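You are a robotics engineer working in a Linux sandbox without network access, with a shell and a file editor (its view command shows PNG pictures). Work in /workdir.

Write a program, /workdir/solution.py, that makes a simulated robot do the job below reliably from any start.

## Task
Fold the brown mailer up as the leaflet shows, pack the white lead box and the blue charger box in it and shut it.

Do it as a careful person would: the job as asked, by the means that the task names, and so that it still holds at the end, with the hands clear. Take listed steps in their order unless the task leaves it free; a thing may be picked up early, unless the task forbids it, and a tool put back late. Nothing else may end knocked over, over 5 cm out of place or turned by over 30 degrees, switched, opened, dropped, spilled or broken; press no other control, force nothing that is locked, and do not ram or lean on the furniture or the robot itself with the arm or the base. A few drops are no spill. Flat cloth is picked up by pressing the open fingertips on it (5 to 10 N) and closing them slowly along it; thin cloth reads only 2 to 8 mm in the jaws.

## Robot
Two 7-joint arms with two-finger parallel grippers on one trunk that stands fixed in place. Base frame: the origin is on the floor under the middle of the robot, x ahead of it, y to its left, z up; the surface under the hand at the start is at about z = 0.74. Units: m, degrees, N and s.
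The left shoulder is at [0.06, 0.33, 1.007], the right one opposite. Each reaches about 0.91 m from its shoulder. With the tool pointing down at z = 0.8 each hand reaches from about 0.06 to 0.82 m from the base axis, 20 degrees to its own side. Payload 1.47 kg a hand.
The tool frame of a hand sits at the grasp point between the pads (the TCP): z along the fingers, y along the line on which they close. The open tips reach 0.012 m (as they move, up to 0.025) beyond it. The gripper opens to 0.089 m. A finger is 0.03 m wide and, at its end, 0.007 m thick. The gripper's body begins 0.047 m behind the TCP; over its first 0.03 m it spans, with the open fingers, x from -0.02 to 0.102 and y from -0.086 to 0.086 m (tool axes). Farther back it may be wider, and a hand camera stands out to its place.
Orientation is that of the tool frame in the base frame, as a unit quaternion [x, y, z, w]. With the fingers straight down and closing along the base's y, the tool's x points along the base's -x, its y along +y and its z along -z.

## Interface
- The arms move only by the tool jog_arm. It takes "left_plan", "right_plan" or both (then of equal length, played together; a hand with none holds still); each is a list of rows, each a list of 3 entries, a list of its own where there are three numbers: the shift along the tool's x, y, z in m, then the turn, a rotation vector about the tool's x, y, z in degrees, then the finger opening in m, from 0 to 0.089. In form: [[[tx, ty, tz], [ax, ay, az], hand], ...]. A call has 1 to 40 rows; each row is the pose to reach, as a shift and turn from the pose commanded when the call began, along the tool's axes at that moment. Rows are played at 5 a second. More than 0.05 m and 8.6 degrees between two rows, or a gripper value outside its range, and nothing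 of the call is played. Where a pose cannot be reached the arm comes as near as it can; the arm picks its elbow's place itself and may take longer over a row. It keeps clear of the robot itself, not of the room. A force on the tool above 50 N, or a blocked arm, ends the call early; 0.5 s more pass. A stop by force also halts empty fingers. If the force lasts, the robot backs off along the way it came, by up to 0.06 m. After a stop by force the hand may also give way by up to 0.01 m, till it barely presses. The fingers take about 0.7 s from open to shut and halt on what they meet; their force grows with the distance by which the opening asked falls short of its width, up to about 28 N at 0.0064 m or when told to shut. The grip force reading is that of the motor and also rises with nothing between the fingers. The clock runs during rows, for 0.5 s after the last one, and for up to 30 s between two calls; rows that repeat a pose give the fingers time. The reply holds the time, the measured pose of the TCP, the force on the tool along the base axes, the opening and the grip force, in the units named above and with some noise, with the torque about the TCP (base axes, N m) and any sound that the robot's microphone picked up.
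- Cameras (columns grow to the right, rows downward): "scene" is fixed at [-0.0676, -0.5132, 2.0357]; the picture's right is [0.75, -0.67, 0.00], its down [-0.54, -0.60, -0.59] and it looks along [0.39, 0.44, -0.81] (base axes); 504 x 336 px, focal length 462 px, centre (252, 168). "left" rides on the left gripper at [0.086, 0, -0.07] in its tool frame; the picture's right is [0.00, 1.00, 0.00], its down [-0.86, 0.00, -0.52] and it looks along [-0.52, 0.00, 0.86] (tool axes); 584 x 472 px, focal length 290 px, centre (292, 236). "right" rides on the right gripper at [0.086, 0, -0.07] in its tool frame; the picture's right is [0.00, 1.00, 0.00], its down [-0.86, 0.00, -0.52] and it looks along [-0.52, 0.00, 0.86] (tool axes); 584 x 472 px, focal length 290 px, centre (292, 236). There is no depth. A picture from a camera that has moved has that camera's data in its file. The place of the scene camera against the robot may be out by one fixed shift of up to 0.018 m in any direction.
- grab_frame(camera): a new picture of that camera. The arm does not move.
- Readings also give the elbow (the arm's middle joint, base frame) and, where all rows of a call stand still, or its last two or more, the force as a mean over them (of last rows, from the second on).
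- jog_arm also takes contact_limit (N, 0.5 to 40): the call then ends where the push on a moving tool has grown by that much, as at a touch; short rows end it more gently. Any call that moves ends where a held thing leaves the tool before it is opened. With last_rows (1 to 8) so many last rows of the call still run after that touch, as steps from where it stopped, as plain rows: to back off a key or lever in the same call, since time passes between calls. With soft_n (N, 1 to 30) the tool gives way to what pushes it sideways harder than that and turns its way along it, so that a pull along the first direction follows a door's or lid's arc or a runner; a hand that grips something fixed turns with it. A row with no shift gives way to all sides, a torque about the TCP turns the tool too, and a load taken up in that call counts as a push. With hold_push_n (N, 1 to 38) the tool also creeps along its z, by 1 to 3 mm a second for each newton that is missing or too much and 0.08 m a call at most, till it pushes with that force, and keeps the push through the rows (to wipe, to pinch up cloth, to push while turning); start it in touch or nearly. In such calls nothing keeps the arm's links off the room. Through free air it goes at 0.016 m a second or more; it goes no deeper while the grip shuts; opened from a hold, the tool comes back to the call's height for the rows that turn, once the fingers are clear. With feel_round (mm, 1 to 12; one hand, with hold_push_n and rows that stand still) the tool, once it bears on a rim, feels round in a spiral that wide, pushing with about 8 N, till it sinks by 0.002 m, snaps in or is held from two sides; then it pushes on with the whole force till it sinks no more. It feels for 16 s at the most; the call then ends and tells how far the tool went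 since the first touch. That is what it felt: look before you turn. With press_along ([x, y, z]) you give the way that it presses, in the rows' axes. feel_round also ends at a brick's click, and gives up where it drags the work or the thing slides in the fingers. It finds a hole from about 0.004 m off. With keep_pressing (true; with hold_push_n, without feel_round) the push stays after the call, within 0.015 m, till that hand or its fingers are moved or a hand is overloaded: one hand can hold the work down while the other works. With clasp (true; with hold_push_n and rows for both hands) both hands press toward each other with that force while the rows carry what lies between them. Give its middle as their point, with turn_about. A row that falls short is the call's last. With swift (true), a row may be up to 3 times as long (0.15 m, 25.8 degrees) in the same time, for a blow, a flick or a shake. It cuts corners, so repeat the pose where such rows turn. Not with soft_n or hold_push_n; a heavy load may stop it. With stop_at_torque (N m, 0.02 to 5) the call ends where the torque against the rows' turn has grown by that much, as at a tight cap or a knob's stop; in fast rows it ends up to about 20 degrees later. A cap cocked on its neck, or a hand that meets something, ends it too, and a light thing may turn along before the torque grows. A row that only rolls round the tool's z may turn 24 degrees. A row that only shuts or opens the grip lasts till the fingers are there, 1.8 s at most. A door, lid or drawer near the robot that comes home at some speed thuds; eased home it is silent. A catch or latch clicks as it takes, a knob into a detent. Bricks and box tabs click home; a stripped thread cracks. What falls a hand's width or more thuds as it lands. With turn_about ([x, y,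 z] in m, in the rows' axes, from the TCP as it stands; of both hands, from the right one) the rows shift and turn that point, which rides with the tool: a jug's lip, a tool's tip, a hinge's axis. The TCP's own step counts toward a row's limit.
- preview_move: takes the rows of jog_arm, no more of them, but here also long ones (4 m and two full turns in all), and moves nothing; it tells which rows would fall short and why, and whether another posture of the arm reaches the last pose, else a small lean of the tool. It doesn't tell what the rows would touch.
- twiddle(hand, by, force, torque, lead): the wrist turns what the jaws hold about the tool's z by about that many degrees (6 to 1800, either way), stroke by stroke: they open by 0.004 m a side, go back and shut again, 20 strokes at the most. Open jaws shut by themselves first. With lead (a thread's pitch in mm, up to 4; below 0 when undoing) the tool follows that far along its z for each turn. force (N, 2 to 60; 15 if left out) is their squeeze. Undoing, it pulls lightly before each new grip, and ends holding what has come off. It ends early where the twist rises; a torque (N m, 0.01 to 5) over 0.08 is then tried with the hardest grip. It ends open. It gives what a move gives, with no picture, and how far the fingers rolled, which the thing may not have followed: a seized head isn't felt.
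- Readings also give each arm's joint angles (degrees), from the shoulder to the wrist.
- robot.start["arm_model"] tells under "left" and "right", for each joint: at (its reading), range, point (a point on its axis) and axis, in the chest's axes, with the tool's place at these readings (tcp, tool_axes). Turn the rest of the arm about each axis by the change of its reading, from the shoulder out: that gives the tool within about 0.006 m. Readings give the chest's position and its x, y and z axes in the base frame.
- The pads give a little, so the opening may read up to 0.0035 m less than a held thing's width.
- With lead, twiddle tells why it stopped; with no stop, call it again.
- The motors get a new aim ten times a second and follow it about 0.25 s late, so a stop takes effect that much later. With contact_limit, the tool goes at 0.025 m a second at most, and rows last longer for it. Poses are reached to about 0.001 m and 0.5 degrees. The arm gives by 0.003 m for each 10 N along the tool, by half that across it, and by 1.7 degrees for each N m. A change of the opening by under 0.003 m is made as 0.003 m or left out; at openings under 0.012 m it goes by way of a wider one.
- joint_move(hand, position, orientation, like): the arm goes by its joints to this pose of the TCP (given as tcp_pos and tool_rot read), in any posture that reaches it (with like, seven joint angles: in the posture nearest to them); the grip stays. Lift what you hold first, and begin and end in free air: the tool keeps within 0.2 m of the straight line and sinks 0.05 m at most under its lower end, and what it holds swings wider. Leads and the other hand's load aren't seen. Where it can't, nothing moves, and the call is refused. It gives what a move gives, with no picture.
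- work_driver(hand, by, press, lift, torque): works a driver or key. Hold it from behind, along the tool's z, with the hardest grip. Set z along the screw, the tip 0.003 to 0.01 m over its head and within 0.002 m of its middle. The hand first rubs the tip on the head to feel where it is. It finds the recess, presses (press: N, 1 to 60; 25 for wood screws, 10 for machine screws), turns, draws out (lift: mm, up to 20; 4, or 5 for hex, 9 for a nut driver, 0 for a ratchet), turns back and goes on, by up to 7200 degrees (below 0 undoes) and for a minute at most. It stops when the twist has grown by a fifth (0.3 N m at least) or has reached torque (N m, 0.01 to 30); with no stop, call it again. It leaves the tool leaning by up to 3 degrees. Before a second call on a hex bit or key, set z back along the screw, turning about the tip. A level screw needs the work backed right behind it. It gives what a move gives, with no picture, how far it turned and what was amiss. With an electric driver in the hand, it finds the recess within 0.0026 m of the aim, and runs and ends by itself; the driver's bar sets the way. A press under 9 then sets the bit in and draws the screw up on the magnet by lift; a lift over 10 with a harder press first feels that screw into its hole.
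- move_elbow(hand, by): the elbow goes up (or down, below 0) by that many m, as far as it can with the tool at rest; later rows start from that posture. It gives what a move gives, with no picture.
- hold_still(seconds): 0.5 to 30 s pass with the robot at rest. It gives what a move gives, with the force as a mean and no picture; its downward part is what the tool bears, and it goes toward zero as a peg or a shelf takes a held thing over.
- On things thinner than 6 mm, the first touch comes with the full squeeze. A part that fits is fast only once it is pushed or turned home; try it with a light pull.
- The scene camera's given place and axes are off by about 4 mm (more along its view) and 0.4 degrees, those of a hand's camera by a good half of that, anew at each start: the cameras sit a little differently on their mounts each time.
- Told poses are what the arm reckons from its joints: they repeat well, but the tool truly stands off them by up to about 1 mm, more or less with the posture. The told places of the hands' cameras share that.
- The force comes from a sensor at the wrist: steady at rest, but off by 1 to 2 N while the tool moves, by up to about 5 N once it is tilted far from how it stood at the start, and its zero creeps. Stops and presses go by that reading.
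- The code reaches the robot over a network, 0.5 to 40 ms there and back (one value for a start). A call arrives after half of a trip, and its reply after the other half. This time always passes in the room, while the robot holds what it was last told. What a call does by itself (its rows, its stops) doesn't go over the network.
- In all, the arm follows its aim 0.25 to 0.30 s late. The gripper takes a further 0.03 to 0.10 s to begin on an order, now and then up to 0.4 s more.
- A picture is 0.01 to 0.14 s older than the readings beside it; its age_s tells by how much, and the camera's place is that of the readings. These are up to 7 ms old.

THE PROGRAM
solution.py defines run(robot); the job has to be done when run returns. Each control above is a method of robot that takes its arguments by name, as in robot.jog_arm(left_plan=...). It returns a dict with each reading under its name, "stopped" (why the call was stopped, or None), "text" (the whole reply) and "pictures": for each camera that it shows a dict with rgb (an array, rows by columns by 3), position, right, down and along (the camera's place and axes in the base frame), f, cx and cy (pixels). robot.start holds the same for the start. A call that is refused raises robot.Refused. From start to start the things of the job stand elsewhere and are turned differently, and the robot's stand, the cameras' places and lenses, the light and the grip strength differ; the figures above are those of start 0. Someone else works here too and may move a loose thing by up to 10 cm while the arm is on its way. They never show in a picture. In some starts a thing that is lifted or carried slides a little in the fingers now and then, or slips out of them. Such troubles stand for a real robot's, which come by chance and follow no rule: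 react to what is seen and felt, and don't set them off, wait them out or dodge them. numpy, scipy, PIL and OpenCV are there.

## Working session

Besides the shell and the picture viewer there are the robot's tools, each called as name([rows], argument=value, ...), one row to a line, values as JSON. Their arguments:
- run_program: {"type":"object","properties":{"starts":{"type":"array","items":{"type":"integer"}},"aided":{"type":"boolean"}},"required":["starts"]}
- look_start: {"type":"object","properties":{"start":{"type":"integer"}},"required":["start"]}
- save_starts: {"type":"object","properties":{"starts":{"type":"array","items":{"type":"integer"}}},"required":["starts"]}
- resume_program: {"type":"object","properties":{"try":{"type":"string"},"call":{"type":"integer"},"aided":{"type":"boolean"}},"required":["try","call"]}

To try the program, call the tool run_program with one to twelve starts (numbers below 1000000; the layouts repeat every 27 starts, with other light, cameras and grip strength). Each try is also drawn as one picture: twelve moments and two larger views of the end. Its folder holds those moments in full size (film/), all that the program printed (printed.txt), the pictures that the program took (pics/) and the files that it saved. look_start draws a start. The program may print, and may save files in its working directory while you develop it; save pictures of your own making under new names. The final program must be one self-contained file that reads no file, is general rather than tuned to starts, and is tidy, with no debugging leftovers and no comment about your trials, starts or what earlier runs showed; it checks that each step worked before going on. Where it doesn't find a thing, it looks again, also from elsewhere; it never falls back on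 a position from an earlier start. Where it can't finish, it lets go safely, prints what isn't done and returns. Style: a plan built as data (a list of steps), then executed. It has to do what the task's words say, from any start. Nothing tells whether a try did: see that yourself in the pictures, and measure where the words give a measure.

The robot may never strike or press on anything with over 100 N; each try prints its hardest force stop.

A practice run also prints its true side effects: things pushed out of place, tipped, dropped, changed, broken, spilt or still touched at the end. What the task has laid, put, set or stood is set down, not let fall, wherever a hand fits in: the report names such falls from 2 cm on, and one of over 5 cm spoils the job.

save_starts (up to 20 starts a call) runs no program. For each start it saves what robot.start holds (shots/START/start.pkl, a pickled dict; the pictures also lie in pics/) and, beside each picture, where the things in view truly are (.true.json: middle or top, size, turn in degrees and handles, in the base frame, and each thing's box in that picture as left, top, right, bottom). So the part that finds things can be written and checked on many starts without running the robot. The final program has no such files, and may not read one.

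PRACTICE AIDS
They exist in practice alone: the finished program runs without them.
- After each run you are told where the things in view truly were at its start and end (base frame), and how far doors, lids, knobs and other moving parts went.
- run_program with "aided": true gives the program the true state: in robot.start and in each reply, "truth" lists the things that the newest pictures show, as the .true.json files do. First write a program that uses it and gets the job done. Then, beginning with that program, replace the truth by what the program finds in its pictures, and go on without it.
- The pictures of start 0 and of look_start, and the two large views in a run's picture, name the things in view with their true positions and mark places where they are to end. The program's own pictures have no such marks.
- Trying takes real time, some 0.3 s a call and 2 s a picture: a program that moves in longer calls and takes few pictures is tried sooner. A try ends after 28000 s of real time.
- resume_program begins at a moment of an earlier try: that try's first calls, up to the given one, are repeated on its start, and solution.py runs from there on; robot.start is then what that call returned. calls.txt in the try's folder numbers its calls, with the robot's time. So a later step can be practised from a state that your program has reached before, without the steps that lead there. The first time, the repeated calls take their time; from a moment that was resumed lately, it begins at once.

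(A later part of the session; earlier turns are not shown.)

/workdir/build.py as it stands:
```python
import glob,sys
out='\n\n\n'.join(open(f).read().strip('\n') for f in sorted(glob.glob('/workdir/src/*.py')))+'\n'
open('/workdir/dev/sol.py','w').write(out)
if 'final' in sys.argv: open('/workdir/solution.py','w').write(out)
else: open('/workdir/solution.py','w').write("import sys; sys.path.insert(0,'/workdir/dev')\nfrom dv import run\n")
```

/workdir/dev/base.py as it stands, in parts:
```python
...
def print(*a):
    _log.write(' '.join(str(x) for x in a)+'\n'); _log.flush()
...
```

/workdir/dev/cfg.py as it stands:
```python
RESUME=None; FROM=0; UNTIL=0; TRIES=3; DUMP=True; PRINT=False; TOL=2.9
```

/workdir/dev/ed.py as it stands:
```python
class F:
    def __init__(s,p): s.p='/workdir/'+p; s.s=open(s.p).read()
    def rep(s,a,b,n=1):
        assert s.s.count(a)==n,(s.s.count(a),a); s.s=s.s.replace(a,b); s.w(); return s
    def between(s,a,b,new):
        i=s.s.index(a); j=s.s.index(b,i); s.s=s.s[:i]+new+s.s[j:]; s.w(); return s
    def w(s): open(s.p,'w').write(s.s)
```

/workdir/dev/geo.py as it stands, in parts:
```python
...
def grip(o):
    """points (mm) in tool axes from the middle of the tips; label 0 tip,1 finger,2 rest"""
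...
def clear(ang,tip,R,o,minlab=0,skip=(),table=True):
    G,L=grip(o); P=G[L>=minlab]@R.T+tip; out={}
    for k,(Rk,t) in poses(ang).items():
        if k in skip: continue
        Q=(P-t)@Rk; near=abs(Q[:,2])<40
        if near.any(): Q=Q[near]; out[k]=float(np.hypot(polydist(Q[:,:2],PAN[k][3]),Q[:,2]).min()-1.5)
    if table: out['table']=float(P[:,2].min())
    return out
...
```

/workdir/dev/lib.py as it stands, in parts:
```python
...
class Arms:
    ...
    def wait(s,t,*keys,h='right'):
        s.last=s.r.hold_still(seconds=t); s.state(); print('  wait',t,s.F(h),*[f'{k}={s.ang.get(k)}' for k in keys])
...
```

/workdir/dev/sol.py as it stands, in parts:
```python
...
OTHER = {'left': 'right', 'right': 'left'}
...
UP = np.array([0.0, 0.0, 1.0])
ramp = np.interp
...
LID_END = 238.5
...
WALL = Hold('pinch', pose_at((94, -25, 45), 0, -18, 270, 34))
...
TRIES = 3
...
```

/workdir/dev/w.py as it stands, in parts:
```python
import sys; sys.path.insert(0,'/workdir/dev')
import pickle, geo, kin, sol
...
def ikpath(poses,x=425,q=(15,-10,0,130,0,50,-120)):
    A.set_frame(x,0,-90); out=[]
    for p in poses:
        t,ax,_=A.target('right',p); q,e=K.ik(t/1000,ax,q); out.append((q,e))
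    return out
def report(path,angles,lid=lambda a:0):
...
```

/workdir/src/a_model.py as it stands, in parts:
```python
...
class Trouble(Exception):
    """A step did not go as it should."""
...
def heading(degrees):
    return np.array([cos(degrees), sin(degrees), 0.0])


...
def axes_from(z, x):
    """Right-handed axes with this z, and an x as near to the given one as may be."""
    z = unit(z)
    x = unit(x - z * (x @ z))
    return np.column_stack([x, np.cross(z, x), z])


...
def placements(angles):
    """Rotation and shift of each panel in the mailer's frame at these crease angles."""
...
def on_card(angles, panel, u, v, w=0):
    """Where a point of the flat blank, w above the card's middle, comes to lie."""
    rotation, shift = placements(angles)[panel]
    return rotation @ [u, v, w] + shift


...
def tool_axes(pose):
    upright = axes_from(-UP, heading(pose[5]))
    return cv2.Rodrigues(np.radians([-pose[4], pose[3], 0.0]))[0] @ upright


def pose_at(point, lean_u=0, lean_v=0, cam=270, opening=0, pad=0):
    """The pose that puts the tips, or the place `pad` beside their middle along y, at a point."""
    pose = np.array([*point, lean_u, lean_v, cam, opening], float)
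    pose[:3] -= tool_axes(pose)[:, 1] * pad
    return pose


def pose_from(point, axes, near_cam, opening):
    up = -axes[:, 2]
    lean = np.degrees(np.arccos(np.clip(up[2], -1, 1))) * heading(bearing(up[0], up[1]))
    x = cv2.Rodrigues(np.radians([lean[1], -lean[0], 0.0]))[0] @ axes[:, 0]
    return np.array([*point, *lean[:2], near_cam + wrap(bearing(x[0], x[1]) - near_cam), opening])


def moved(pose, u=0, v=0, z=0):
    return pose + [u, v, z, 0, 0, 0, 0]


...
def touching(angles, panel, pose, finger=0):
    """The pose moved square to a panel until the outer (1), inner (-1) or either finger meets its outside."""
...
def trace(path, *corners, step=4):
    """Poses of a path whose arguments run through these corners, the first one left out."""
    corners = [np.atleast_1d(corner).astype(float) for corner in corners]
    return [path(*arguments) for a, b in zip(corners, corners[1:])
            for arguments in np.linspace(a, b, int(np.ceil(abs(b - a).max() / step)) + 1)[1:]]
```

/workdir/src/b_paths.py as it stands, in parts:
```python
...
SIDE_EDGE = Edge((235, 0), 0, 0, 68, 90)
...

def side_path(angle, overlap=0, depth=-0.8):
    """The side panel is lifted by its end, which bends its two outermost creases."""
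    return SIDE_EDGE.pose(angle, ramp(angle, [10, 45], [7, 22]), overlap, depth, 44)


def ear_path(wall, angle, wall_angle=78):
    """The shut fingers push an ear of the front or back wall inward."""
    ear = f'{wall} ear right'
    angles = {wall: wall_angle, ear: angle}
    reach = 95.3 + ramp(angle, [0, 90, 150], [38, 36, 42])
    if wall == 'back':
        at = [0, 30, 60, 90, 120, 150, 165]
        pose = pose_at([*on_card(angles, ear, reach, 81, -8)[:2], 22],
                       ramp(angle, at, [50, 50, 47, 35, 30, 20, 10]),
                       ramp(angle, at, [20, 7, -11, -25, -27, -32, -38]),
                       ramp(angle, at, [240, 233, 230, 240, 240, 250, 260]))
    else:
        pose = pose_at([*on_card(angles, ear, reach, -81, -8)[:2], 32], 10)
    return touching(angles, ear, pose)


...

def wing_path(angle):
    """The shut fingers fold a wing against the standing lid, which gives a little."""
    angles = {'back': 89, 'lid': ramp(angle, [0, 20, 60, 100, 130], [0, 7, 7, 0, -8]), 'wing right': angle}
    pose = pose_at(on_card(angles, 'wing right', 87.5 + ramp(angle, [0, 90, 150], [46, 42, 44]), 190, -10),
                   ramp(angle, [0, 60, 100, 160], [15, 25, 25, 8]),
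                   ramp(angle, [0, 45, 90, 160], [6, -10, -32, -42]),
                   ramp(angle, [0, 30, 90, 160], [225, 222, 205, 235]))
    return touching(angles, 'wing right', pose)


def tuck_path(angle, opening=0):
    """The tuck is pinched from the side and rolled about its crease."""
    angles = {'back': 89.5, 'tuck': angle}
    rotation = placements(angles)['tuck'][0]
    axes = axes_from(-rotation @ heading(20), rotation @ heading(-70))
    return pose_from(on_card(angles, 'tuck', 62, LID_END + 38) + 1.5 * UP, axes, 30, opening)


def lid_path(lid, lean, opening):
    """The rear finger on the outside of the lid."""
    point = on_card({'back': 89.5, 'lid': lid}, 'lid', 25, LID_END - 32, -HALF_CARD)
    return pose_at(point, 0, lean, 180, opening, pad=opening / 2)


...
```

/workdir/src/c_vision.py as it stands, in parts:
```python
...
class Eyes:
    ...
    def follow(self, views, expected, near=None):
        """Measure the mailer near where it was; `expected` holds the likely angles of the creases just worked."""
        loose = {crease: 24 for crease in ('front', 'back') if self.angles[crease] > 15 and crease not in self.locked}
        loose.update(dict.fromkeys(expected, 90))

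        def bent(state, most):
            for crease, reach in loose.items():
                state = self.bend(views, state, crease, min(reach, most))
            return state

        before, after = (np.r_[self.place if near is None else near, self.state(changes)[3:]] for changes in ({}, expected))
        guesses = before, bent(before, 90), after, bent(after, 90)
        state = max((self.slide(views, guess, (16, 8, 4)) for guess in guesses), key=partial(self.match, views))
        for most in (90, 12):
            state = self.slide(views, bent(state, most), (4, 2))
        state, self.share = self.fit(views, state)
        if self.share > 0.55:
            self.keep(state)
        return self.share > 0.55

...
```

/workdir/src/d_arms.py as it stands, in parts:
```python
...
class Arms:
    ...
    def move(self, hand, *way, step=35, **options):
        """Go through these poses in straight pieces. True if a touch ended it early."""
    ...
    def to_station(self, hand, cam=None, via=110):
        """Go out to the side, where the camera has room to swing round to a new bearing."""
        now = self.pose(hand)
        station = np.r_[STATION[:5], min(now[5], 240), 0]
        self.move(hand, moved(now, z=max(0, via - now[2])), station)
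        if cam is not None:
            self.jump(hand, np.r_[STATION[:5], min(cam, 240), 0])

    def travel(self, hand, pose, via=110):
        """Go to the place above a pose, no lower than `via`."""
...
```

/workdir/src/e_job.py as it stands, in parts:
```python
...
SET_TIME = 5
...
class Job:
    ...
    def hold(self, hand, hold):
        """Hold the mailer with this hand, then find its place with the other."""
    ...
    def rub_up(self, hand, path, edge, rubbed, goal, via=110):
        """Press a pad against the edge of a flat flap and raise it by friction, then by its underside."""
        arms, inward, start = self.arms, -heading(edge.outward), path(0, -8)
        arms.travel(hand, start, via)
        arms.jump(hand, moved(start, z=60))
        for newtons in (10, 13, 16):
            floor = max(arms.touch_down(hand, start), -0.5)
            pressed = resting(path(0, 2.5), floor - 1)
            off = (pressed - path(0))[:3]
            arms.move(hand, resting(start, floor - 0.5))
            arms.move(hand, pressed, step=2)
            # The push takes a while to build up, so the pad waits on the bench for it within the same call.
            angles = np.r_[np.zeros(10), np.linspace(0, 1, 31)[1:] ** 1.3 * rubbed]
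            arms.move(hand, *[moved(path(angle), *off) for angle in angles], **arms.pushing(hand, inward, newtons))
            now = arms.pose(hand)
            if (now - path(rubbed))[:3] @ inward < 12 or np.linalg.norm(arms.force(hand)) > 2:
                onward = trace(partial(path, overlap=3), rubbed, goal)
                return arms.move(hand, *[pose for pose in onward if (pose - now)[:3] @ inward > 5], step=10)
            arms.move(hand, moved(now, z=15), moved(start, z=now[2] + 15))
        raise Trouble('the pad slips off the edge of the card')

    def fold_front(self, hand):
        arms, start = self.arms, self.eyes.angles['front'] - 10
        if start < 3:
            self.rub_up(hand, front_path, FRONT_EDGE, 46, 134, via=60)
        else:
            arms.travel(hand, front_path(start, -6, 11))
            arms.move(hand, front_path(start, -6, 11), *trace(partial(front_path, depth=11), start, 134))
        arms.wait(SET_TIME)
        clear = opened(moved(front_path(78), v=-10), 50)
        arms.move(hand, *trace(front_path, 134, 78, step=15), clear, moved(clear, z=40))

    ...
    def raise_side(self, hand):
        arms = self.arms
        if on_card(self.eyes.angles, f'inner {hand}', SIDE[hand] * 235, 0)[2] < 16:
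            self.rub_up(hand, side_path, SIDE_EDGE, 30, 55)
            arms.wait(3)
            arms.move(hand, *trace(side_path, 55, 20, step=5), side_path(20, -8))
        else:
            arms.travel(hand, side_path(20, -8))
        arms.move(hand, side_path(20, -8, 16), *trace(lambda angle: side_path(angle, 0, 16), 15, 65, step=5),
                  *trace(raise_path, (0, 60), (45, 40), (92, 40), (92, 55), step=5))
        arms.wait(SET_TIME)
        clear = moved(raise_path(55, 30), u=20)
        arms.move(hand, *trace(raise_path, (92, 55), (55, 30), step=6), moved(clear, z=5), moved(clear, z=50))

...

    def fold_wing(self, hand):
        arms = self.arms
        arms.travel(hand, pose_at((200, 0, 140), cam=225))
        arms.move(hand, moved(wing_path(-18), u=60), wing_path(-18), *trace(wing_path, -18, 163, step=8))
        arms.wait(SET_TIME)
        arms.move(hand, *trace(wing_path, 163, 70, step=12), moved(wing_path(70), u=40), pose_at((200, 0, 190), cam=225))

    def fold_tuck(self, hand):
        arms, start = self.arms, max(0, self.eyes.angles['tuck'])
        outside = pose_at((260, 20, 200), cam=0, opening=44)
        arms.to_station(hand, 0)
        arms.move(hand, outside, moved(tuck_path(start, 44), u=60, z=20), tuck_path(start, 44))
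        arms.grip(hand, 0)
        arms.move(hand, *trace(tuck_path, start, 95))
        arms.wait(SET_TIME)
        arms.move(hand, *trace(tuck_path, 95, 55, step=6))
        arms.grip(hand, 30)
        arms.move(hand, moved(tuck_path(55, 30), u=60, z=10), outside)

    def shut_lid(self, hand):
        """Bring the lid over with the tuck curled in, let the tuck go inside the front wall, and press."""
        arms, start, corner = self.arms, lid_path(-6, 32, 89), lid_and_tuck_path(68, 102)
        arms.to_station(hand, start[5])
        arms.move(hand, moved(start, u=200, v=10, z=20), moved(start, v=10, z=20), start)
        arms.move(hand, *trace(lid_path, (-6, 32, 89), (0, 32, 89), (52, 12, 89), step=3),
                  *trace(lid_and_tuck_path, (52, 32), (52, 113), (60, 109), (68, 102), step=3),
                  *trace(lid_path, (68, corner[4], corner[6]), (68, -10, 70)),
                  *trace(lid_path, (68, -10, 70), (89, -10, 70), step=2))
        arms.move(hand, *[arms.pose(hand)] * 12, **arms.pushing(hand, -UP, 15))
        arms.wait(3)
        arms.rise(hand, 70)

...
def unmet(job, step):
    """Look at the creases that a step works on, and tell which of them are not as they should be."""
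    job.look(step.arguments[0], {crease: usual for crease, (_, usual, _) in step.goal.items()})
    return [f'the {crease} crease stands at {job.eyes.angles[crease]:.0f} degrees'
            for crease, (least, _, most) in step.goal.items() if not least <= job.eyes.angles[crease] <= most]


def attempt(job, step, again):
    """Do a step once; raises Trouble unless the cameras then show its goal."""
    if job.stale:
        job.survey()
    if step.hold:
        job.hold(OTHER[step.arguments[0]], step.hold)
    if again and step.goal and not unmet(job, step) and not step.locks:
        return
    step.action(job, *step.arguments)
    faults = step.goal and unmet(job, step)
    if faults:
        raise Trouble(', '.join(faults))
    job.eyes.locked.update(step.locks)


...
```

```bash
cd /workdir && python3 - <<'E'
import sys; sys.path.insert(0,'dev')
from ed import F
f=F('src/b_paths.py')
f.between("def wing_path(angle):","def lid_path(",'''def wing_path(angle):
    """The shut fingers fold a wing against the standing lid. They push low down, or the lid would bend instead."""
    angles = {'back': 89.5, 'lid': ramp(angle, [0, 30, 90, 150], [0, 3, 0, -4]), 'wing right': angle}
    at = [0, 45, 90, 125, 165]
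    pose = pose_at(on_card(angles, 'wing right', 87.5 + ramp(angle, [90, 150], [36, 40]), 145, -8),
                   ramp(angle, at, [18, 22, 24, 15, 0]),
                   ramp(angle, at, [24, 8, -12, -27, -34]),
                   ramp(angle, at, [245, 225, 205, 212, 250]))
    return touching(angles, 'wing right', pose)


def tuck_path(angle, lid, opening=0):
    """The tuck is pinched from the side and rolled about its crease."""
    angles = {'back': 89.5, 'lid': lid, 'tuck': angle}
    rotation = placements(angles)['tuck'][0]
    axes = axes_from(-rotation @ heading(20), rotation @ heading(-70))
    return pose_from(on_card(angles, 'tuck', 62, LID_END + 38) + 1.5 * UP, axes, 30, opening)


''')
f.between("def side_path(","def ear_path(",'''def side_path(angle, overlap=0, depth=None):
    """The side panel is lifted by its end, which bends its two outermost creases."""
    return SIDE_EDGE.pose(angle, ramp(angle, [10, 45], [7, 22]), overlap,
                          depth or ramp(angle, [40, 62], [-0.8, 14]), 44)


''')
f=F('src/e_job.py')
f.rep("(10, 13, 16)","(13, 16, 19)")
f.between("            self.rub_up(hand, side_path, SIDE_EDGE, 30, 55)","        arms.wait(SET_TIME)\n        clear = moved(raise_path",'''            self.rub_up(hand, side_path, SIDE_EDGE, 42, 65)
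        else:
            arms.travel(hand, side_path(20, -8))
            arms.move(hand, side_path(20, -8, 16), *trace(partial(side_path, depth=16), 15, 65, step=5))
        arms.move(hand, *trace(raise_path, (0, 60), (45, 40), (92, 40), (92, 55), step=5))
''')
f.between("    def fold_wing(self, hand):","    def shut_lid(",'''    def fold_wing(self, hand):
        arms, outside = self.arms, pose_at((200, 0, 140), cam=225)
        arms.travel(hand, outside)
        arms.move(hand, moved(wing_path(-20), u=60, z=20), wing_path(-20))
        if arms.move(hand, *trace(wing_path, -20, 163, step=8), contact_limit=18):
            raise Trouble('the wing resists')
        arms.wait(SET_TIME)
        arms.move(hand, *trace(wing_path, 163, 70, step=12), moved(wing_path(70), u=40, z=10), outside)

    def fold_tuck(self, hand):
        """Crease the tuck; meanwhile a lid that leans is bent the other way, so that it ends upright."""
        arms, lid = self.arms, self.eyes.angles['lid']
        start, bent = (max(0, self.eyes.angles['tuck']), lid), (95, -0.6 * lid)
        outside = pose_at((260, 20, 200), cam=0, opening=44)
        arms.to_station(hand, 0)
        arms.move(hand, outside, moved(tuck_path(*start, 44), u=60, z=20), tuck_path(*start, 44))
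        arms.grip(hand, 0)
        arms.move(hand, *trace(tuck_path, start, bent))
        arms.wait(SET_TIME)
        arms.move(hand, *trace(tuck_path, bent, (55, 0), step=6))
        arms.grip(hand, 30)
        arms.move(hand, moved(tuck_path(55, 0, 30), u=60, z=10), outside)

''')
f.rep("""    if step.hold:
        job.hold(OTHER[step.arguments[0]], step.hold)
    if again and step.goal and not unmet(job, step) and not step.locks:
        return
""","""    if again and step.goal and not unmet(job, step) and not step.locks:
        return
    if step.hold:
        job.hold(OTHER[step.arguments[0]], step.hold)
""")
f=F('src/c_vision.py')
f.rep("""        loose.update(dict.fromkeys(expected, 90))
""","""        loose.update({'lid': 24} if self.angles['back'] > 15 else {}, **dict.fromkeys(expected, 90))
""")
E
python3 build.py; echo "RESUME='/workdir/runs/074_start1/st16.pkl'; FROM=16; UNTIL=0; TRIES=2; DUMP=True; PRINT=False; TOL=2.9" > dev/cfg.py
```

```text
(no output)
```

resume_program(try="074_start1", call=364, aided=true)

```text
start 1: the program ran to its end; ended at 874 s after 39 calls; force stops 0; side effects: none; picture: runs/075_start1/film.png
truly, at the start (base frame, m): brown mailer middle [0.419, -0.012, 0.741], turned -123.0 degrees; white lead box middle [0.473, 0.291, 0.749], turned 29.0 degrees; brown mailer inside top [0.423, -0.014, 0.743], turned -123.0 degrees; blue charger box middle [0.47, -0.399, 0.751], turned -48.0 degrees; brown mailer right back ear middle [0.428, -0.163, 0.741], turned to 0.0 degrees (shut 90.0, open 0.0); brown mailer right lid wing middle [0.51, -0.205, 0.741], turned to 0.0 degrees (shut 90.0, open 0.0); brown mailer right outer wall middle [0.347, -0.121, 0.741], turned to -0.0 degrees (shut 90.0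, open 0.0); brown mailer right wall top middle [0.327, -0.151, 0.741], turned to 0.0 degrees (shut 90.0, open 0.0); brown mailer right inner wall middle [0.308, -0.181, 0.741], turned to 0.0 degrees (shut 90.0, open 0.0); brown mailer left front ear middle [0.411, 0.139, 0.741], turned to -0.0 degrees (shut 90.0, open 0.0); brown mailer back wall middle [0.496, -0.063, 0.741], turned to -0.0 degrees (shut 90.0, open 0.0); brown mailer front wall middle [0.343, 0.038, 0.741], turned to 0.0 degrees (shut 90.0, open 0.0); brown mailer lid middle [0.571, -0.112, 0.741], turned to -0.0 degrees (shut 90.0, open 0.0); brown mailer left outer wall middle [0.491, 0.097, 0.741], turned to -0.0 degrees (shut 90.0, open 0.0); brown mailer left wall top middle [0.511, 0.127, 0.741], turned to 0.0 degrees (shut 90.0, open 0.0); brown mailer right front ear middle [0.277, -0.064, 0.741], turned to -0.0 degrees (shut 90.0, open 0.0)
truly, at the end (base frame, m): brown mailer middle [0.435, 0.015, 0.741], turned -87.0 degrees; white lead box middle [0.41, 0.013, 0.752], turned 94.0 degrees; brown mailer inside top [0.439, 0.015, 0.743], turned -87.0 degrees; brown mailer left lid wing middle [0.484, 0.129, 0.864], turned to 0.0 degrees (shut 90.0, open 0.0); brown mailer right lid wing middle [0.474, -0.081, 0.863], turned to 63.4 degrees (shut 90.0, open 0.0); brown mailer left wall top middle [0.43, 0.11, 0.807], turned to 76.5 degrees (shut 90.0, open 0.0); brown mailer right wall top middle [0.441, -0.08, 0.807], turned to 88.6 degrees (shut 90.0, open 0.0); brown mailer left outer wall middle [0.43, 0.113, 0.774], turned to 89.7 degrees (shut 90.0, open 0.0); brown mailer left inner wall middle [0.43, 0.106, 0.776], turned to 102.7 degrees (shut 90.0, open 0.0); brown mailer left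 back ear middle [0.463, 0.112, 0.773], turned to 89.5 degrees (shut 90.0, open 0.0); brown mailer left front ear middle [0.397, 0.108, 0.773], turned to 89.5 degrees (shut 90.0, open 0.0); brown mailer right outer wall middle [0.441, -0.083, 0.774], turned to 89.6 degrees (shut 90.0, open 0.0); brown mailer right front ear middle [0.408, -0.082, 0.773], turned to 89.5 degrees (shut 90.0, open 0.0); brown mailer right inner wall middle [0.441, -0.076, 0.775], turned to 90.8 degrees (shut 90.0, open 0.0); brown mailer right back ear middle [0.473, -0.078, 0.773], turned to 89.5 degrees (shut 90.0, open 0.0); brown mailer tuck flap middle [0.483, 0.018, 0.95], turned to -0.0 degrees (shut 90.0, open 0.0)
truly, parts that move: brown mailer right back ear turns from 90 (shut) to 0 (open) degrees: 0 at the start, 0 to 147.4 on the way, 89.5 at the end; brown mailer right lid wing turns from 90 (shut) to 0 (open) degrees: 0 at the start, -1.3 to 111.8 on the way, 63.4 at the end; brown mailer right outer wall turns from 90 (shut) to 0 (open) degrees: -0 at the start, -0 to 90.5 on the way, 89.6 at the end; brown mailer right wall top turns from 90 (shut) to 0 (open) degrees: 0 at the start, 0 to 89.8 on the way, 88.6 at the end; brown mailer right inner wall turns from 90 (shut) to 0 (open) degrees: 0 at the start, 0 to 128.5 on the way, 90.8 at the end; brown mailer left front ear turns from 90 (shut) to 0 (open) degrees: -0 at the start, -0 to 148.3 on the way, 89.5 at the end; brown mailer back wall turns from 90 (shut) to 0 (open) degrees: -0 at the start, -0 to 90.4 on the way, 89.9 at the end; brown mailer front wall turns from 90 (shut) to 0 (open) degrees: 0 at the start, 0 to 133.9 on the way, 89.5 at the end
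Could not turn in the right wing: the wing resists
Could not turn in the right wing: the wing resists
Not done: turn in the right wing; turn in the left wing; crease the tuck; shut the lid
```

```bash
cd /workdir; sed 's/ blue\[[^]]*\]//; s/ whit\[[^]]*\]//' runs/075_start1/log.txt | grep -A3 "r\[12[0-9]\|r\[11[0-9]\|>" | cut -c1-330 | head -24
```

```text
   >1 follow True sh0.91 err[2.7 0.9 0.7] 
374 t813   r[199.9   1.3 139.7] F[ 0.  0. -0.] o0/23N j[5, 15, -117]  
375 t815   r[115.8  88.7  87.3] F[-0.  0. -0.] o0/23N j[3, 13, -147]  
376 t822   |lF[ 3. -0.  0.] r[85.3 28.6 88.9] F[4. 1. 0.] o0/23N j[-33, 69, -97] wingR=104 AT[432.   8. -89.   1.] STOP 
## 16 turn in the right wing @364 t822 [432.   8. -89.] wingR=104
## !! Could not turn in the right wing: the wing resists
--
   >2 follow True sh0.91 err[ 3.9  0.7 -0.1] wingR=61/60
386 t840   r[289.3   0.7 170.2] F[ 0.  0. -0.] o0/23N j[-17, 23, -150]  
387 t842   l[ 93.3 -26.2 109.9] F[-0. -0.  0.] o34 j[24, 13, -126]  
388 t845   l[ 94.6 -25.1  44.6] F[-0. -0.  0.] o34 j[19, 14, -110]  
--
   >3 follow True sh0.90 err[3.4 0.8 0.3] 
393 t854   r[290.9   0.2 169.8] F[ 0.  0. -0.] o0/23N j[-18, 24, -150]  
394 t855 join  r[290.8  -0.1 169.2] F[0. 1. 0.] o0/23N j[8, 0, -129]  
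395 t856   r[199.6   1.  140.8] F[ 0.  1. -0.] o0/22N j[13, 7, -117]  
396 t858   r[116.2  87.9  86.4] F[ 0.  0. -0.] o0/23N j[9, 7, -149]  
397 t865   r[84.5 24.9 90.7] F[ 2. -0.  0.] o0/23N j[-49, 70, -45] innerL=102 wingR=107 AT[436.  15. -86.   0.] STOP 
## 16 turn in the right wing @382 t865 [436.  15. -86.] innerL=102 wingR=107
## !! Could not turn in the right wing: the wing resists
```

View /workdir/runs/075_start1/film.png

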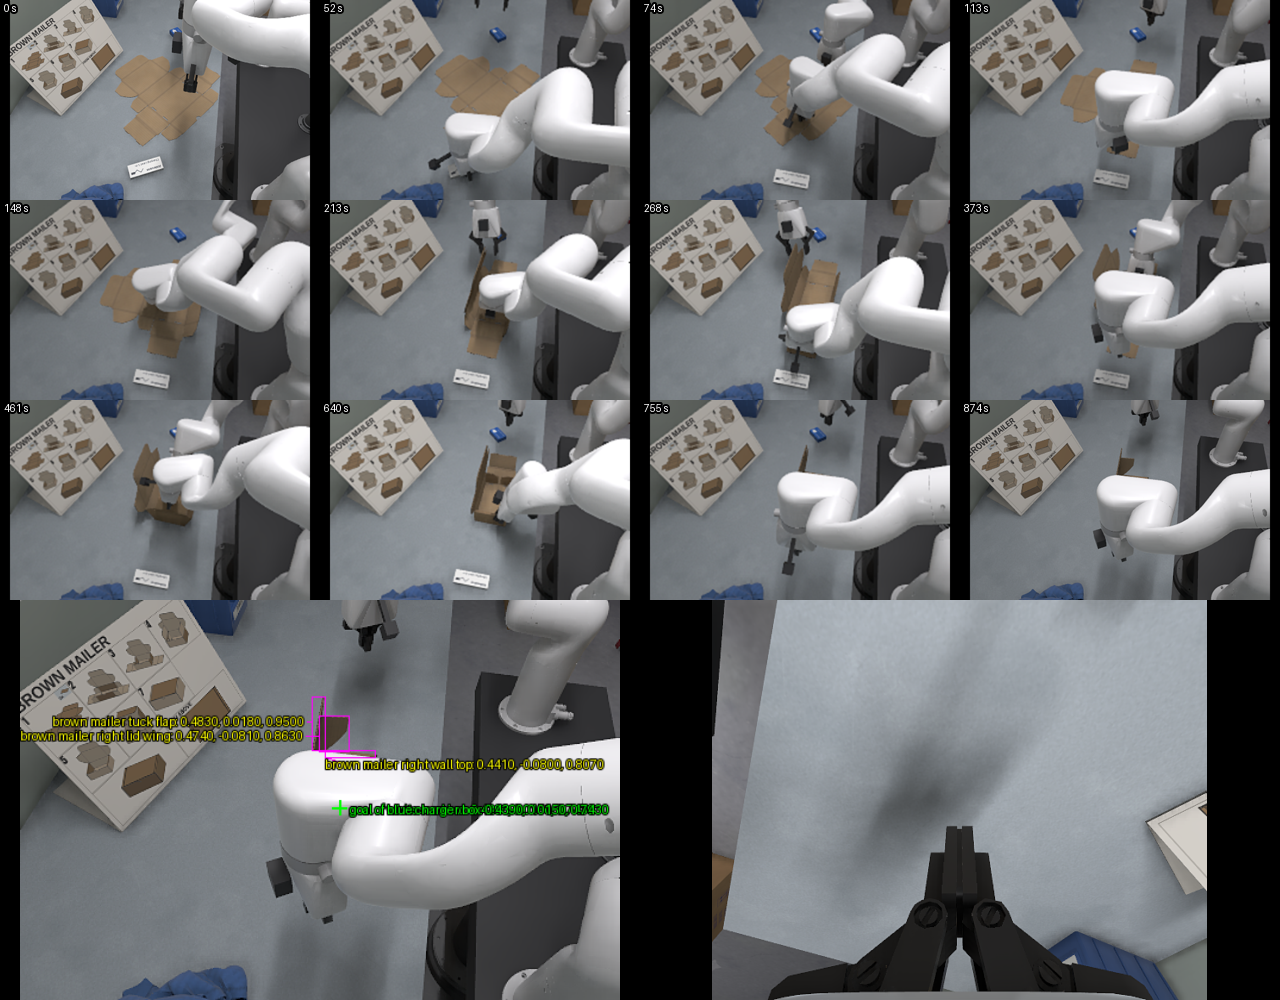

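```bash
cd /workdir && sed 's/ blue\[[^]]*\]//; s/ whit\[[^]]*\]//' runs/075_start1/log.txt | grep "^37[0-9]\|^38[0-2]\|^39[7-9]\|^40" | cut -c1-200; tail -32 runs/075_start1/calls.txt | head -8 | cut -c1-300
```

```text
370 t808   l[ 93.9 -25.6  44. ] F[-0. -0.  0.] o10/28N j[20, 14, -113]  
371 t810   r[ 69.3 -51.  248.8] F[1. 1. 0.] o0/23N j[18, 27, -133]  
374 t813   r[199.9   1.3 139.7] F[ 0.  0. -0.] o0/23N j[5, 15, -117]  
375 t815   r[115.8  88.7  87.3] F[-0.  0. -0.] o0/23N j[3, 13, -147]  
376 t822   |lF[ 3. -0.  0.] r[85.3 28.6 88.9] F[4. 1. 0.] o0/23N j[-33, 69, -97] wingR=104 AT[432.   8. -89.   1.] STOP 
377 t823   |lF[3. 0. 1.] r[85.6 28.2 88.5] F[ 4.  0. -0.] o14 j[-29, 65, -99] wingR=108  
378 t824   r[ 83.9  28.4 111.3] F[ 2.  0. -1.] o14 j[-12, 51, -109] wingR=111  
379 t827   r[287.    2.  172.2] F[-0.  0.  0.] o0/22N j[-26, 31, -122] innerL=99 AT[430.   8. -89.   0.]  
380 t828   l[101.9 -23.4  44.5] F[-0. -0.  0.] o34 j[19, 14, -112] topL=80  
381 t830   l[101.1 -23.4 110.1] F[-0. -0.  0.] o34 j[23, 14, -128] wingR=60  
382 t832   l[290.6  -0.2 168.6] F[-1. -0.  1.] o0/22N j[14, -8, -144]  
397 t865   r[84.5 24.9 90.7] F[ 2. -0.  0.] o0/23N j[-49, 70, -45] innerL=102 wingR=107 AT[436.  15. -86.   0.] STOP 
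398 t867   |lF[ 2. -1.  4.] r[84.8 25.3 90.5] F[ 2. -0. -0.] o14 j[-51, 73, -45] wingR=112  
399 t868   r[ 84.4  25.2 109.7] F[ 2.  0. -1.] o14 j[-74, 97, -46]  
400 t870   r[289.2   0.5 171.9] F[ 0.  1. -0.] o0/23N j[-96, 114, -81]  
401 t872   l[100.7 -23.7  44.1] F[-0. -0.  0.] o34 j[19, 14, -109] topL=76  
402 t872   l[100.8 -24.1 109.9] F[-0. -0.  0.] o34 j[23, 13, -125] wingR=63  
403 t874   l[290.1   0.8 170.2] F[-0. -0. -0.] o0/21N j[14, -9, -141]  
372 810.6 s hold_still
373 810.6 s grab_frame
374 813.4 s jog_arm
375 815.3 s jog_arm
376 821.7 s jog_arm
377 823.0 s jog_arm
378 823.9 s jog_arm
379 826.9 s jog_arm
```

```bash
cd /workdir && cat > dev/cfg.py <<'E'
RESUME='/workdir/runs/074_start1/st16.pkl'; FROM=16; UNTIL=0; TRIES=2; DUMP=True; PRINT=False; TOL=1.5
from sol import *
def go(job,P,log):
    job.hold('left',WALL); arms=job.arms; hand='right'
    arms.travel(hand, pose_at((200, 0, 140), cam=225))
    arms.move(hand, moved(wing_path(-20), u=60, z=20), wing_path(-20))
    a=-20
    for b in (40,70,85,95,103,111,119,127,135,145,155,163):
        s=arms.move(hand,*trace(wing_path,a,b,step=8),contact_limit=18); a=b
        log('   a',b,np.round(arms.reply['right_joint angles']),arms.reply['stopped'],np.round(arms.reply['right_torque'],2).tolist())
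        if s or b==103:
            for c in ('scene','right'): cv2.imwrite(f'w{b}{c}.png',np.array(P.grab_frame(camera=c)['pictures'][c]['rgb'])[...,::-1])
        if s: break
E
```

```text
(no output)
```

resume_program(try="074_start1", call=364, aided=true)

```text
start 1: the program ran to its end; ended at 827 s after 25 calls; force stops 1, the hardest at 53 N; side effects: mailer right dust is still touched; mailer left side is still touched; mailer left inner is still touched; mailer lid is still touched; picture: runs/076_start1/film.png
truly, at the start (base frame, m): brown mailer middle [0.419, -0.012, 0.741], turned -123.0 degrees; white lead box middle [0.473, 0.291, 0.749], turned 29.0 degrees; brown mailer inside top [0.423, -0.014, 0.743], turned -123.0 degrees; blue charger box middle [0.47, -0.399, 0.751], turned -48.0 degrees; brown mailer right back ear middle [0.428, -0.163, 0.741], turned to 0.0 degrees (shut 90.0, open 0.0); brown mailer right lid wing middle [0.51, -0.205, 0.741], turned to 0.0 degrees (shut 90.0, open 0.0); brown mailer right outer wall middle [0.347, -0.121, 0.741], turned to -0.0 degrees (shut 90.0, open 0.0); brown mailer right wall top middle [0.327, -0.151, 0.741], turned to 0.0 degrees (shut 90.0, open 0.0); brown mailer right inner wall middle [0.308, -0.181, 0.741], turned to 0.0 degrees (shut 90.0, open 0.0); brown mailer left front ear middle [0.411, 0.139, 0.741], turned to -0.0 degrees (shut 90.0, open 0.0); brown mailer back wall middle [0.496, -0.063, 0.741], turned to -0.0 degrees (shut 90.0, open 0.0); brown mailer front wall middle [0.343, 0.038, 0.741], turned to 0.0 degrees (shut 90.0, open 0.0); brown mailer lid middle [0.571, -0.112, 0.741], turned to -0.0 degrees (shut 90.0, open 0.0); brown mailer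 left outer wall middle [0.491, 0.097, 0.741], turned to -0.0 degrees (shut 90.0, open 0.0); brown mailer left wall top middle [0.511, 0.127, 0.741], turned to 0.0 degrees (shut 90.0, open 0.0); brown mailer right front ear middle [0.277, -0.064, 0.741], turned to -0.0 degrees (shut 90.0, open 0.0)
truly, at the end (base frame, m): brown mailer middle [0.433, 0.016, 0.747], turned -88.0 degrees; white lead box middle [0.406, 0.016, 0.757], turned 91.0 degrees; blue charger box middle [0.462, 0.019, 0.759], turned 92.0 degrees; brown mailer right lid wing middle [0.45, -0.066, 0.861], turned to 86.7 degrees (shut 90.0, open 0.0); brown mailer left wall top middle [0.43, 0.113, 0.807], turned to 81.8 degrees (shut 90.0, open 0.0); brown mailer left outer wall middle [0.43, 0.116, 0.774], turned to 90.4 degrees (shut 90.0, open 0.0); brown mailer right wall top middle [0.436, -0.076, 0.816], turned to 88.6 degrees (shut 90.0, open 0.0); brown mailer right outer wall middle [0.436, -0.081, 0.784], turned to 89.6 degrees (shut 90.0, open 0.0); brown mailer right inner wall middle [0.436, -0.074, 0.784], turned to 90.7 degrees (shut 90.0, open 0.0); brown mailer left lid wing middle [0.466, 0.134, 0.86], turned to 0.0 degrees (shut 90.0, open 0.0); brown mailer right front ear middle [0.403, -0.078, 0.782], turned to 89.5 degrees (shut 90.0, open 0.0); brown mailer front wall middle [0.374, 0.016, 0.779], turned to 89.5 degrees (shut 90.0, open 0.0); brown mailer lid middle [0.47, 0.023, 0.865], turned to 20.4 degrees (shut 90.0, open 0.0); brown mailer back wall middle [0.492, 0.02, 0.78], turned to 90.9 degrees (shut 90.0, open 0.0); brown mailer tuck flap middle [0.438, 0.026, 0.945], turned to -0.2 degrees (shut 90.0, open 0.0); mailer leaflet middle [0.866, -0.08, 0.873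], turned -109.0 degrees
truly, parts that move: brown mailer right back ear turns from 90 (shut) to 0 (open) degrees: 0 at the start, 0 to 0 on the way, 0 at the end; brown mailer right lid wing turns from 90 (shut) to 0 (open) degrees: 0 at the start, -1.2 to 112.1 on the way, 86.7 at the end; brown mailer right outer wall turns from 90 (shut) to 0 (open) degrees: -0 at the start, -0 to 89.6 on the way, 89.6 at the end; brown mailer right wall top turns from 90 (shut) to 0 (open) degrees: 0 at the start, 0 to 88.6 on the way, 88.6 at the end; brown mailer right inner wall turns from 90 (shut) to 0 (open) degrees: 0 at the start, 0 to 90.7 on the way, 90.7 at the end; brown mailer left front ear turns from 90 (shut) to 0 (open) degrees: -0 at the start, -0 to -0 on the way, -0 at the end; brown mailer back wall turns from 90 (shut) to 0 (open) degrees: -0 at the start, -0 to 91.2 on the way, 90.9 at the end; brown mailer front wall turns from 90 (shut) to 0 (open) degrees: 0 at the start, 0 to 89.5 on the way, 89.5 at the end
```

```bash
cd /workdir; sed 's/ blue\[[^]]*\]//; s/ whit\[[^]]*\]//; s/ j\[[^]]*\]//' runs/076_start1/log.txt | sed -n '/^376/,$p' | cut -c1-220
```

```text
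376 t818   |lF[ 1. -4.  2.] r[125.9  47.9  87. ] F[ 2.  3. -1.] o0/22N back=91 lid=14 wingR=18 AT[422.   0. -93.   0.]  
   a 40 [   2.   10.   14.  127.   28.   49. -139.] None [-0.02, 0.0, 0.02]
377 t819   |lF[ 3. -3.  2.] r[117.3  31.9  86.6] F[ 2.  3. -1.] o0/23N wingR=52  
   a 70 [   5.    1.   17.  141.   40.   32. -133.] None [-0.02, -0.02, 0.0]
378 t820   |lF[ 2. -3.  2.] r[109.4  25.5  86.5] F[ 3.  3. -0.] o0/23N wingR=73  
   a 85 [   8.   -2.   19.  147.   50.   22. -133.] None [-0.02, 0.01, -0.02]
379 t821   |lF[ 2. -2.  0.] r[101.6  22.1  87.3] F[ 3.  2. -0.] o0/22N wingR=91  
   a 95 [  10.   -3.   21.  149.   54.   15. -133.] None [-0.01, 0.02, 0.01]
380 t822   |lF[ 2. -1.  0.] r[94.9 20.4 88.3] F[3. 1. 0.] o0/22N wingR=104 AT[424.   1. -92.   0.]  
   a 103 [  12.   -3.   23.  151.   53.    9. -132.] None [0.05, 0.02, 0.03]
383 t823   |lF[ 4. -4.  4.] r[89.9 20.2 88.9] F[6. 1. 1.] o0/23N wingR=111  
   a 111 [  13.   -3.   26.  152.   48.    3. -126.] None [0.21, -0.01, -0.04]
384 t824   |lF[14. -1.  4.] r[80.4 26.7 91.2] F[20.  1. 10.] o0/23N lid=19 AT[431.   7. -89.   2.]  
   a 119 [   7.   -1.   30.  155.   25.   -5. -105.] None [1.26, -0.34, -0.11]
385 t825   |lF[18. -1.  5.] r[79.8 29.  90.8] F[20.  1. 10.] o0/23N lid=23 wingR=108 AT[433.   8. -88.   3.]  
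   a 127 [-48.  -4.  78. 156. -17.  -8. -72.] None [1.34, -0.2, -0.1]
386 t826   |lF[22. -1.  5.] r[77.5 36.5 93.8] F[29.  4. 16.] o0/22N lid=28 tuck=-2 wingR=99 AT[439.  12. -85.   5.]  
   a 135 [-57.  -8.  87. 155. -19.  -8. -75.] None [2.13, -0.21, -0.09]
387 t827   |lF[ 7. -1.  3.] r[83.1 43.2 96.8] F[7. 2. 0.] o0/22N lid=20 tuck=-0 topL=82 wingR=87 AT[433.  16. -88.   3.] STOP ['stopped in row 2 (right hand): the force on the tool passed its limit at 53 N (the readings 
   a 145 [-57. -10.  87. 154. -22.  -8. -77.] stopped in row 2 (right hand): the force on the tool passed its limit at 53 N (the readings are from after the stop); the commanded pose is now the measured one [0.34, 0.09, 
```

```bash
cd /workdir && python3 -c "
import cv2,numpy as np
r='runs/076_start1/'
a=[cv2.resize(cv2.imread(r+f'w{b}scene.png')[0:236,130:422],None,fx=2,fy=2,interpolation=cv2.INTER_CUBIC) for b in (103,145)]
b=[cv2.imread(r+f'w{b}right.png') for b in (103,145)]
cv2.imwrite('/tmp/a.png',np.vstack([np.hstack(a),np.hstack(b)]))"
```

```text
(no output)
```

View /tmp/a.png

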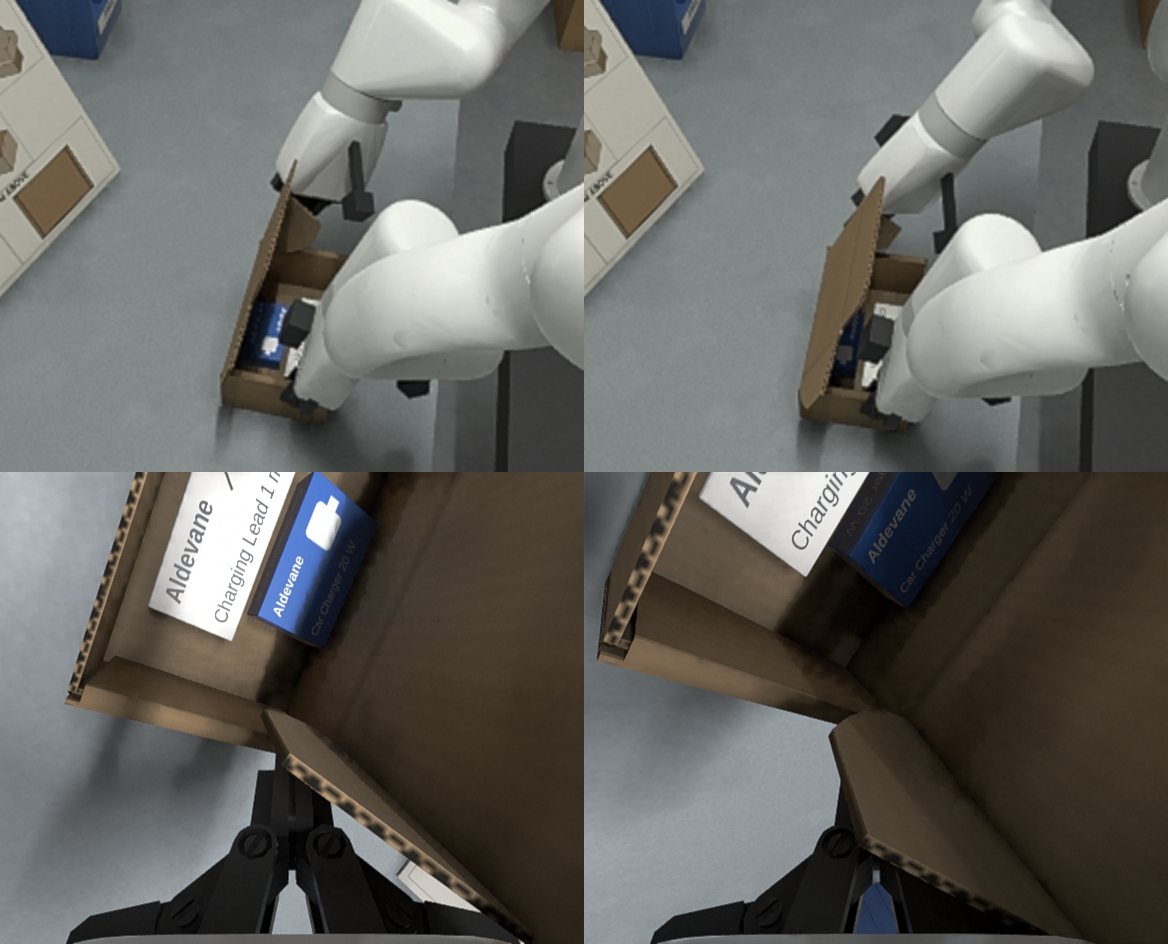

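```bash
cd /workdir && cat > /tmp/w2.py <<'E'
import sys; sys.path.insert(0,'/workdir/dev')
from w import *
import w
lid=lambda a:ramp(a,[0,30,90,150],[0,3,0,-6])
def new(angle):
    angles={'back':89.5,'lid':lid(angle),'wing right':angle}; at=[0,45,90,125,165]
    pose=pose_at(on_card(angles,'wing right',87.5+ramp(angle,at,[40,40,32,32,36]),146,-8),ramp(angle,at,[18,28,28,17,5]),ramp(angle,at,[24,0,-36,-41,-40]),ramp(angle,at,[245,225,205,212,240]))
    return touching(angles,'wing right',pose)
report(new,[0,20,45,60,75,90,105,125,150,163],lid)
for a in (45,60,75,90,100,110,120,135):
    p=new(a); print(a,[round(min(geo.clear({**G,'lid':l,'wingR':a},p[:3],tool_axes(p),0).get(k,99) for k in('lid','tuck'))) for l in (0,8,14,20,25)])
E
python3 /tmp/w2.py
```

```text
0 [128.  76.  88.  18.  24. 245.] c [40. 29.] -1.5 r0.73 [('lid', 28.3), ('tuck', 30.4)] [('w', 13.5)] hh187 [  16.   26.   -3.  102.   25.   74. -154.] 
20 [130.  59.  88.  22.  13. 236.] c [37. 30.] -1.8 r0.74 [('lid', 28.1), ('topR', 33.4)] [('w', 12.0)] hh173 [  17.   15.   -3.  120.   31.   58. -152.] 
45 [126.  41.  88.  28.   0. 225.] c [36. 29.] -1.4 r0.57 [('lid', 26.1), ('topR', 30.4)] [('w', 14.1)] hh156 [  18.    4.   -2.  137.   45.   40. -154.] 
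60 [120.  35.  88.  28. -12. 218.] c [36. 30.] -1.9 r0.41 [('outerR', 24.8), ('topR', 24.8)] [('w', 11.4)] hh137 [  21.   -2.    2.  146.   60.   24. -159.] 
75 [112.  30.  88.  28. -24. 212.] c [36. 28.] -1.8 r0.20 [('topR', 19.7), ('outerR', 19.7)] [('w', 12.0)] hh120 [  22.   -3.   10.  148.   97.   11. -173.] BAD
90 [103.  28.  89.  28. -36. 205.] c [36. 28.] -1.9 r0.00 [('topR', 17.1), ('outerR', 17.1)] [('w', 16.7)] hh104 [ -49.  -53.   87.  156.  128.   47. -173.] 
105 [ 94.  26.  90.  23. -38. 208.] c [40. 34.] -4.2 r-0.22 [('topR', 16.9), ('outerR', 16.9)] [('w', 15.2)] hh85 [ -46.  -56.   90.  154.  128.   40. -171.] 
125 [ 76.  30.  91.  17. -41. 212.] c [40. 32.] -1.9 r-0.46 [('lid', 18.9), ('topR', 19.5)] [('w', 8.5)] hh55 [ -45.  -60.   95.  150.  124.   31. -166.] 
150 [ 62.  38.  91.  10. -40. 230.] c [27. 32.] -1.9 r-1.03 [('lid', 11.8), ('innerR', 29.1)] [('w', 13.5)] hh45 [ -46.  -64.   97.  145.  109.   28. -167.] 
163 [ 57.  41.  91.   6. -40. 239.] c [29. 34.] -1.5 r-1.10 [('lid', 8.6), ('back', 28.9)] [('w', 25.1)] hh45 [ -46.  -65.   98.  143.  102.   28. -168.] 
45 [26, 29, 27, 26, 19]
60 [27, 23, 24, 22, 20]
75 [32, 25, 20, 18, 17]
90 [30, 26, 23, 17, 13]
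100 [28, 25, 16, 9, 5]
110 [24, 20, 12, 2, -1]
120 [19, 15, 8, -1, -1]
135 [13, 9, 5, -1, -1]
```

```bash
cd /workdir && sed -i 's/\[18,28,28,17,5\]/[18,24,18,17,10]/' /tmp/w2.py && cat >> /tmp/w2.py <<'E'
for x in (370,440):
    Q=ikpath([new(a) for a in np.arange(-20,166,5)],x); print(x,np.array([q for q,e in Q[::3]])[:,[1,2,4,5,6]].T,max(e for q,e in Q))
E
python3 /tmp/w2.py | cut -c1-175
```

```text
0 [128.  76.  88.  18.  24. 245.] c [40. 29.] -1.5 r0.73 [('lid', 28.3), ('tuck', 30.4)] [('w', 13.5)] hh187 [  16.   26.   -3.  102.   25.   74. -154.] 
20 [130.  59.  88.  21.  13. 236.] c [37. 29.] -1.8 r0.74 [('lid', 27.6), ('outerR', 33.1)] [('w', 11.5)] hh170 [  18.   15.   -4.  119.   29.   58. -150.] 
45 [127.  42.  88.  24.   0. 225.] c [37. 29.] -1.7 r0.56 [('lid', 20.7), ('tuck', 28.3)] [('w', 11.3)] hh148 [  20.    4.   -2.  137.   39.   39. -147.] 
60 [121.  35.  88.  22. -12. 218.] c [36. 28.] -2.0 r0.39 [('lid', 19.6), ('outerR', 24.2)] [('w', 5.1)] hh125 [  24.   -2.    2.  147.   46.   20. -144.] 
75 [113.  30.  88.  20. -24. 212.] c [36. 27.] -1.9 r0.20 [('topR', 18.5), ('outerR', 18.5)] [('w', 3.5)] hh103 [  32.   -2.    6.  151.   74.    2. -158.] 
90 [104.  28.  89.  18. -36. 205.] c [36. 27.] -2.1 r0.00 [('outerR', 16.6), ('topR', 16.6)] [('w', 6.8)] hh83 [ 133.   39.  -89.  150.  120.   23. -173.] 
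105 [ 93.  26.  90.  18. -38. 208.] c [40. 33.] -1.7 r-0.21 [('innerR', 17.0), ('topR', 17.0)] [('w', 7.5)] hh71 [ 134.   45.  -87.  150.  123.   24. -173.] 
125 [ 76.  30.  91.  17. -41. 212.] c [40. 32.] -1.9 r-0.46 [('lid', 18.9), ('topR', 19.5)] [('w', 8.5)] hh55 [ 134.   52.  -84.  148.  126.   25. -173.] 
150 [ 62.  38.  91.  13. -40. 230.] c [26. 32.] -2.0 r-1.04 [('lid', 11.6), ('topR', 28.5)] [('w', 15.4)] hh49 [ 134.   63.  -83.  146.  114.   29. -173.] 
163 [ 57.  41.  91.  10. -40. 239.] c [29. 34.] -1.5 r-1.11 [('lid', 8.4), ('back', 28.3)] [('w', 25.4)] hh51 [ 134.   70.  -84.  145.  111.   35. -173.] 
45 [21, 24, 26, 24, 15]
60 [20, 15, 16, 21, 19]
75 [24, 16, 11, 8, 12]
90 [30, 22, 13, 8, 0]
100 [29, 22, 13, 2, 0]
110 [24, 20, 9, 0, -1]
120 [20, 15, 8, -1, -1]
135 [13, 9, 5, -1, -1]
370 [[  20.   18.   12.    4.   -3.  -10.  -12.  -28.  -39.  -44.  -48.  -50.  -53.]
 [  -3.   -4.   -4.   -4.   -2.    2.    6.   77.   86.   90.   94.   96.   98.]
 [  26.   26.   28.   31.   37.   44.   60.  116.  127.  129.  127.  118.  108.]
 [  70.   69.   61.   50.   40.   24.    5.   13.   16.   16.   16.   15.   16.]
 [-154. -154. -152. -149. -147. -143. -144. -173. -173. -173. -173. -173. -173.]] 9.9939872108982e-05
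440 [[  32.   30.   23.   15.    8.    2.   -1.   31.   44.   50.   55.   63.   74.]
 [  -2.   -2.   -3.   -3.   -3.   -0.    5.  -88.  -87.  -85.  -83.  -83.  -85.]
 [  24.   24.   26.   30.   36.   42.   57.  110.  121.  124.  123.  117.  112.]
 [  76.   75.   67.   55.   43.   27.    8.   22.   26.   27.   27.   31.   39.]
 [-152. -153. -152. -149. -148. -145. -148. -173. -173. -173. -173. -173. -173.]] 0.0432783218419494
```

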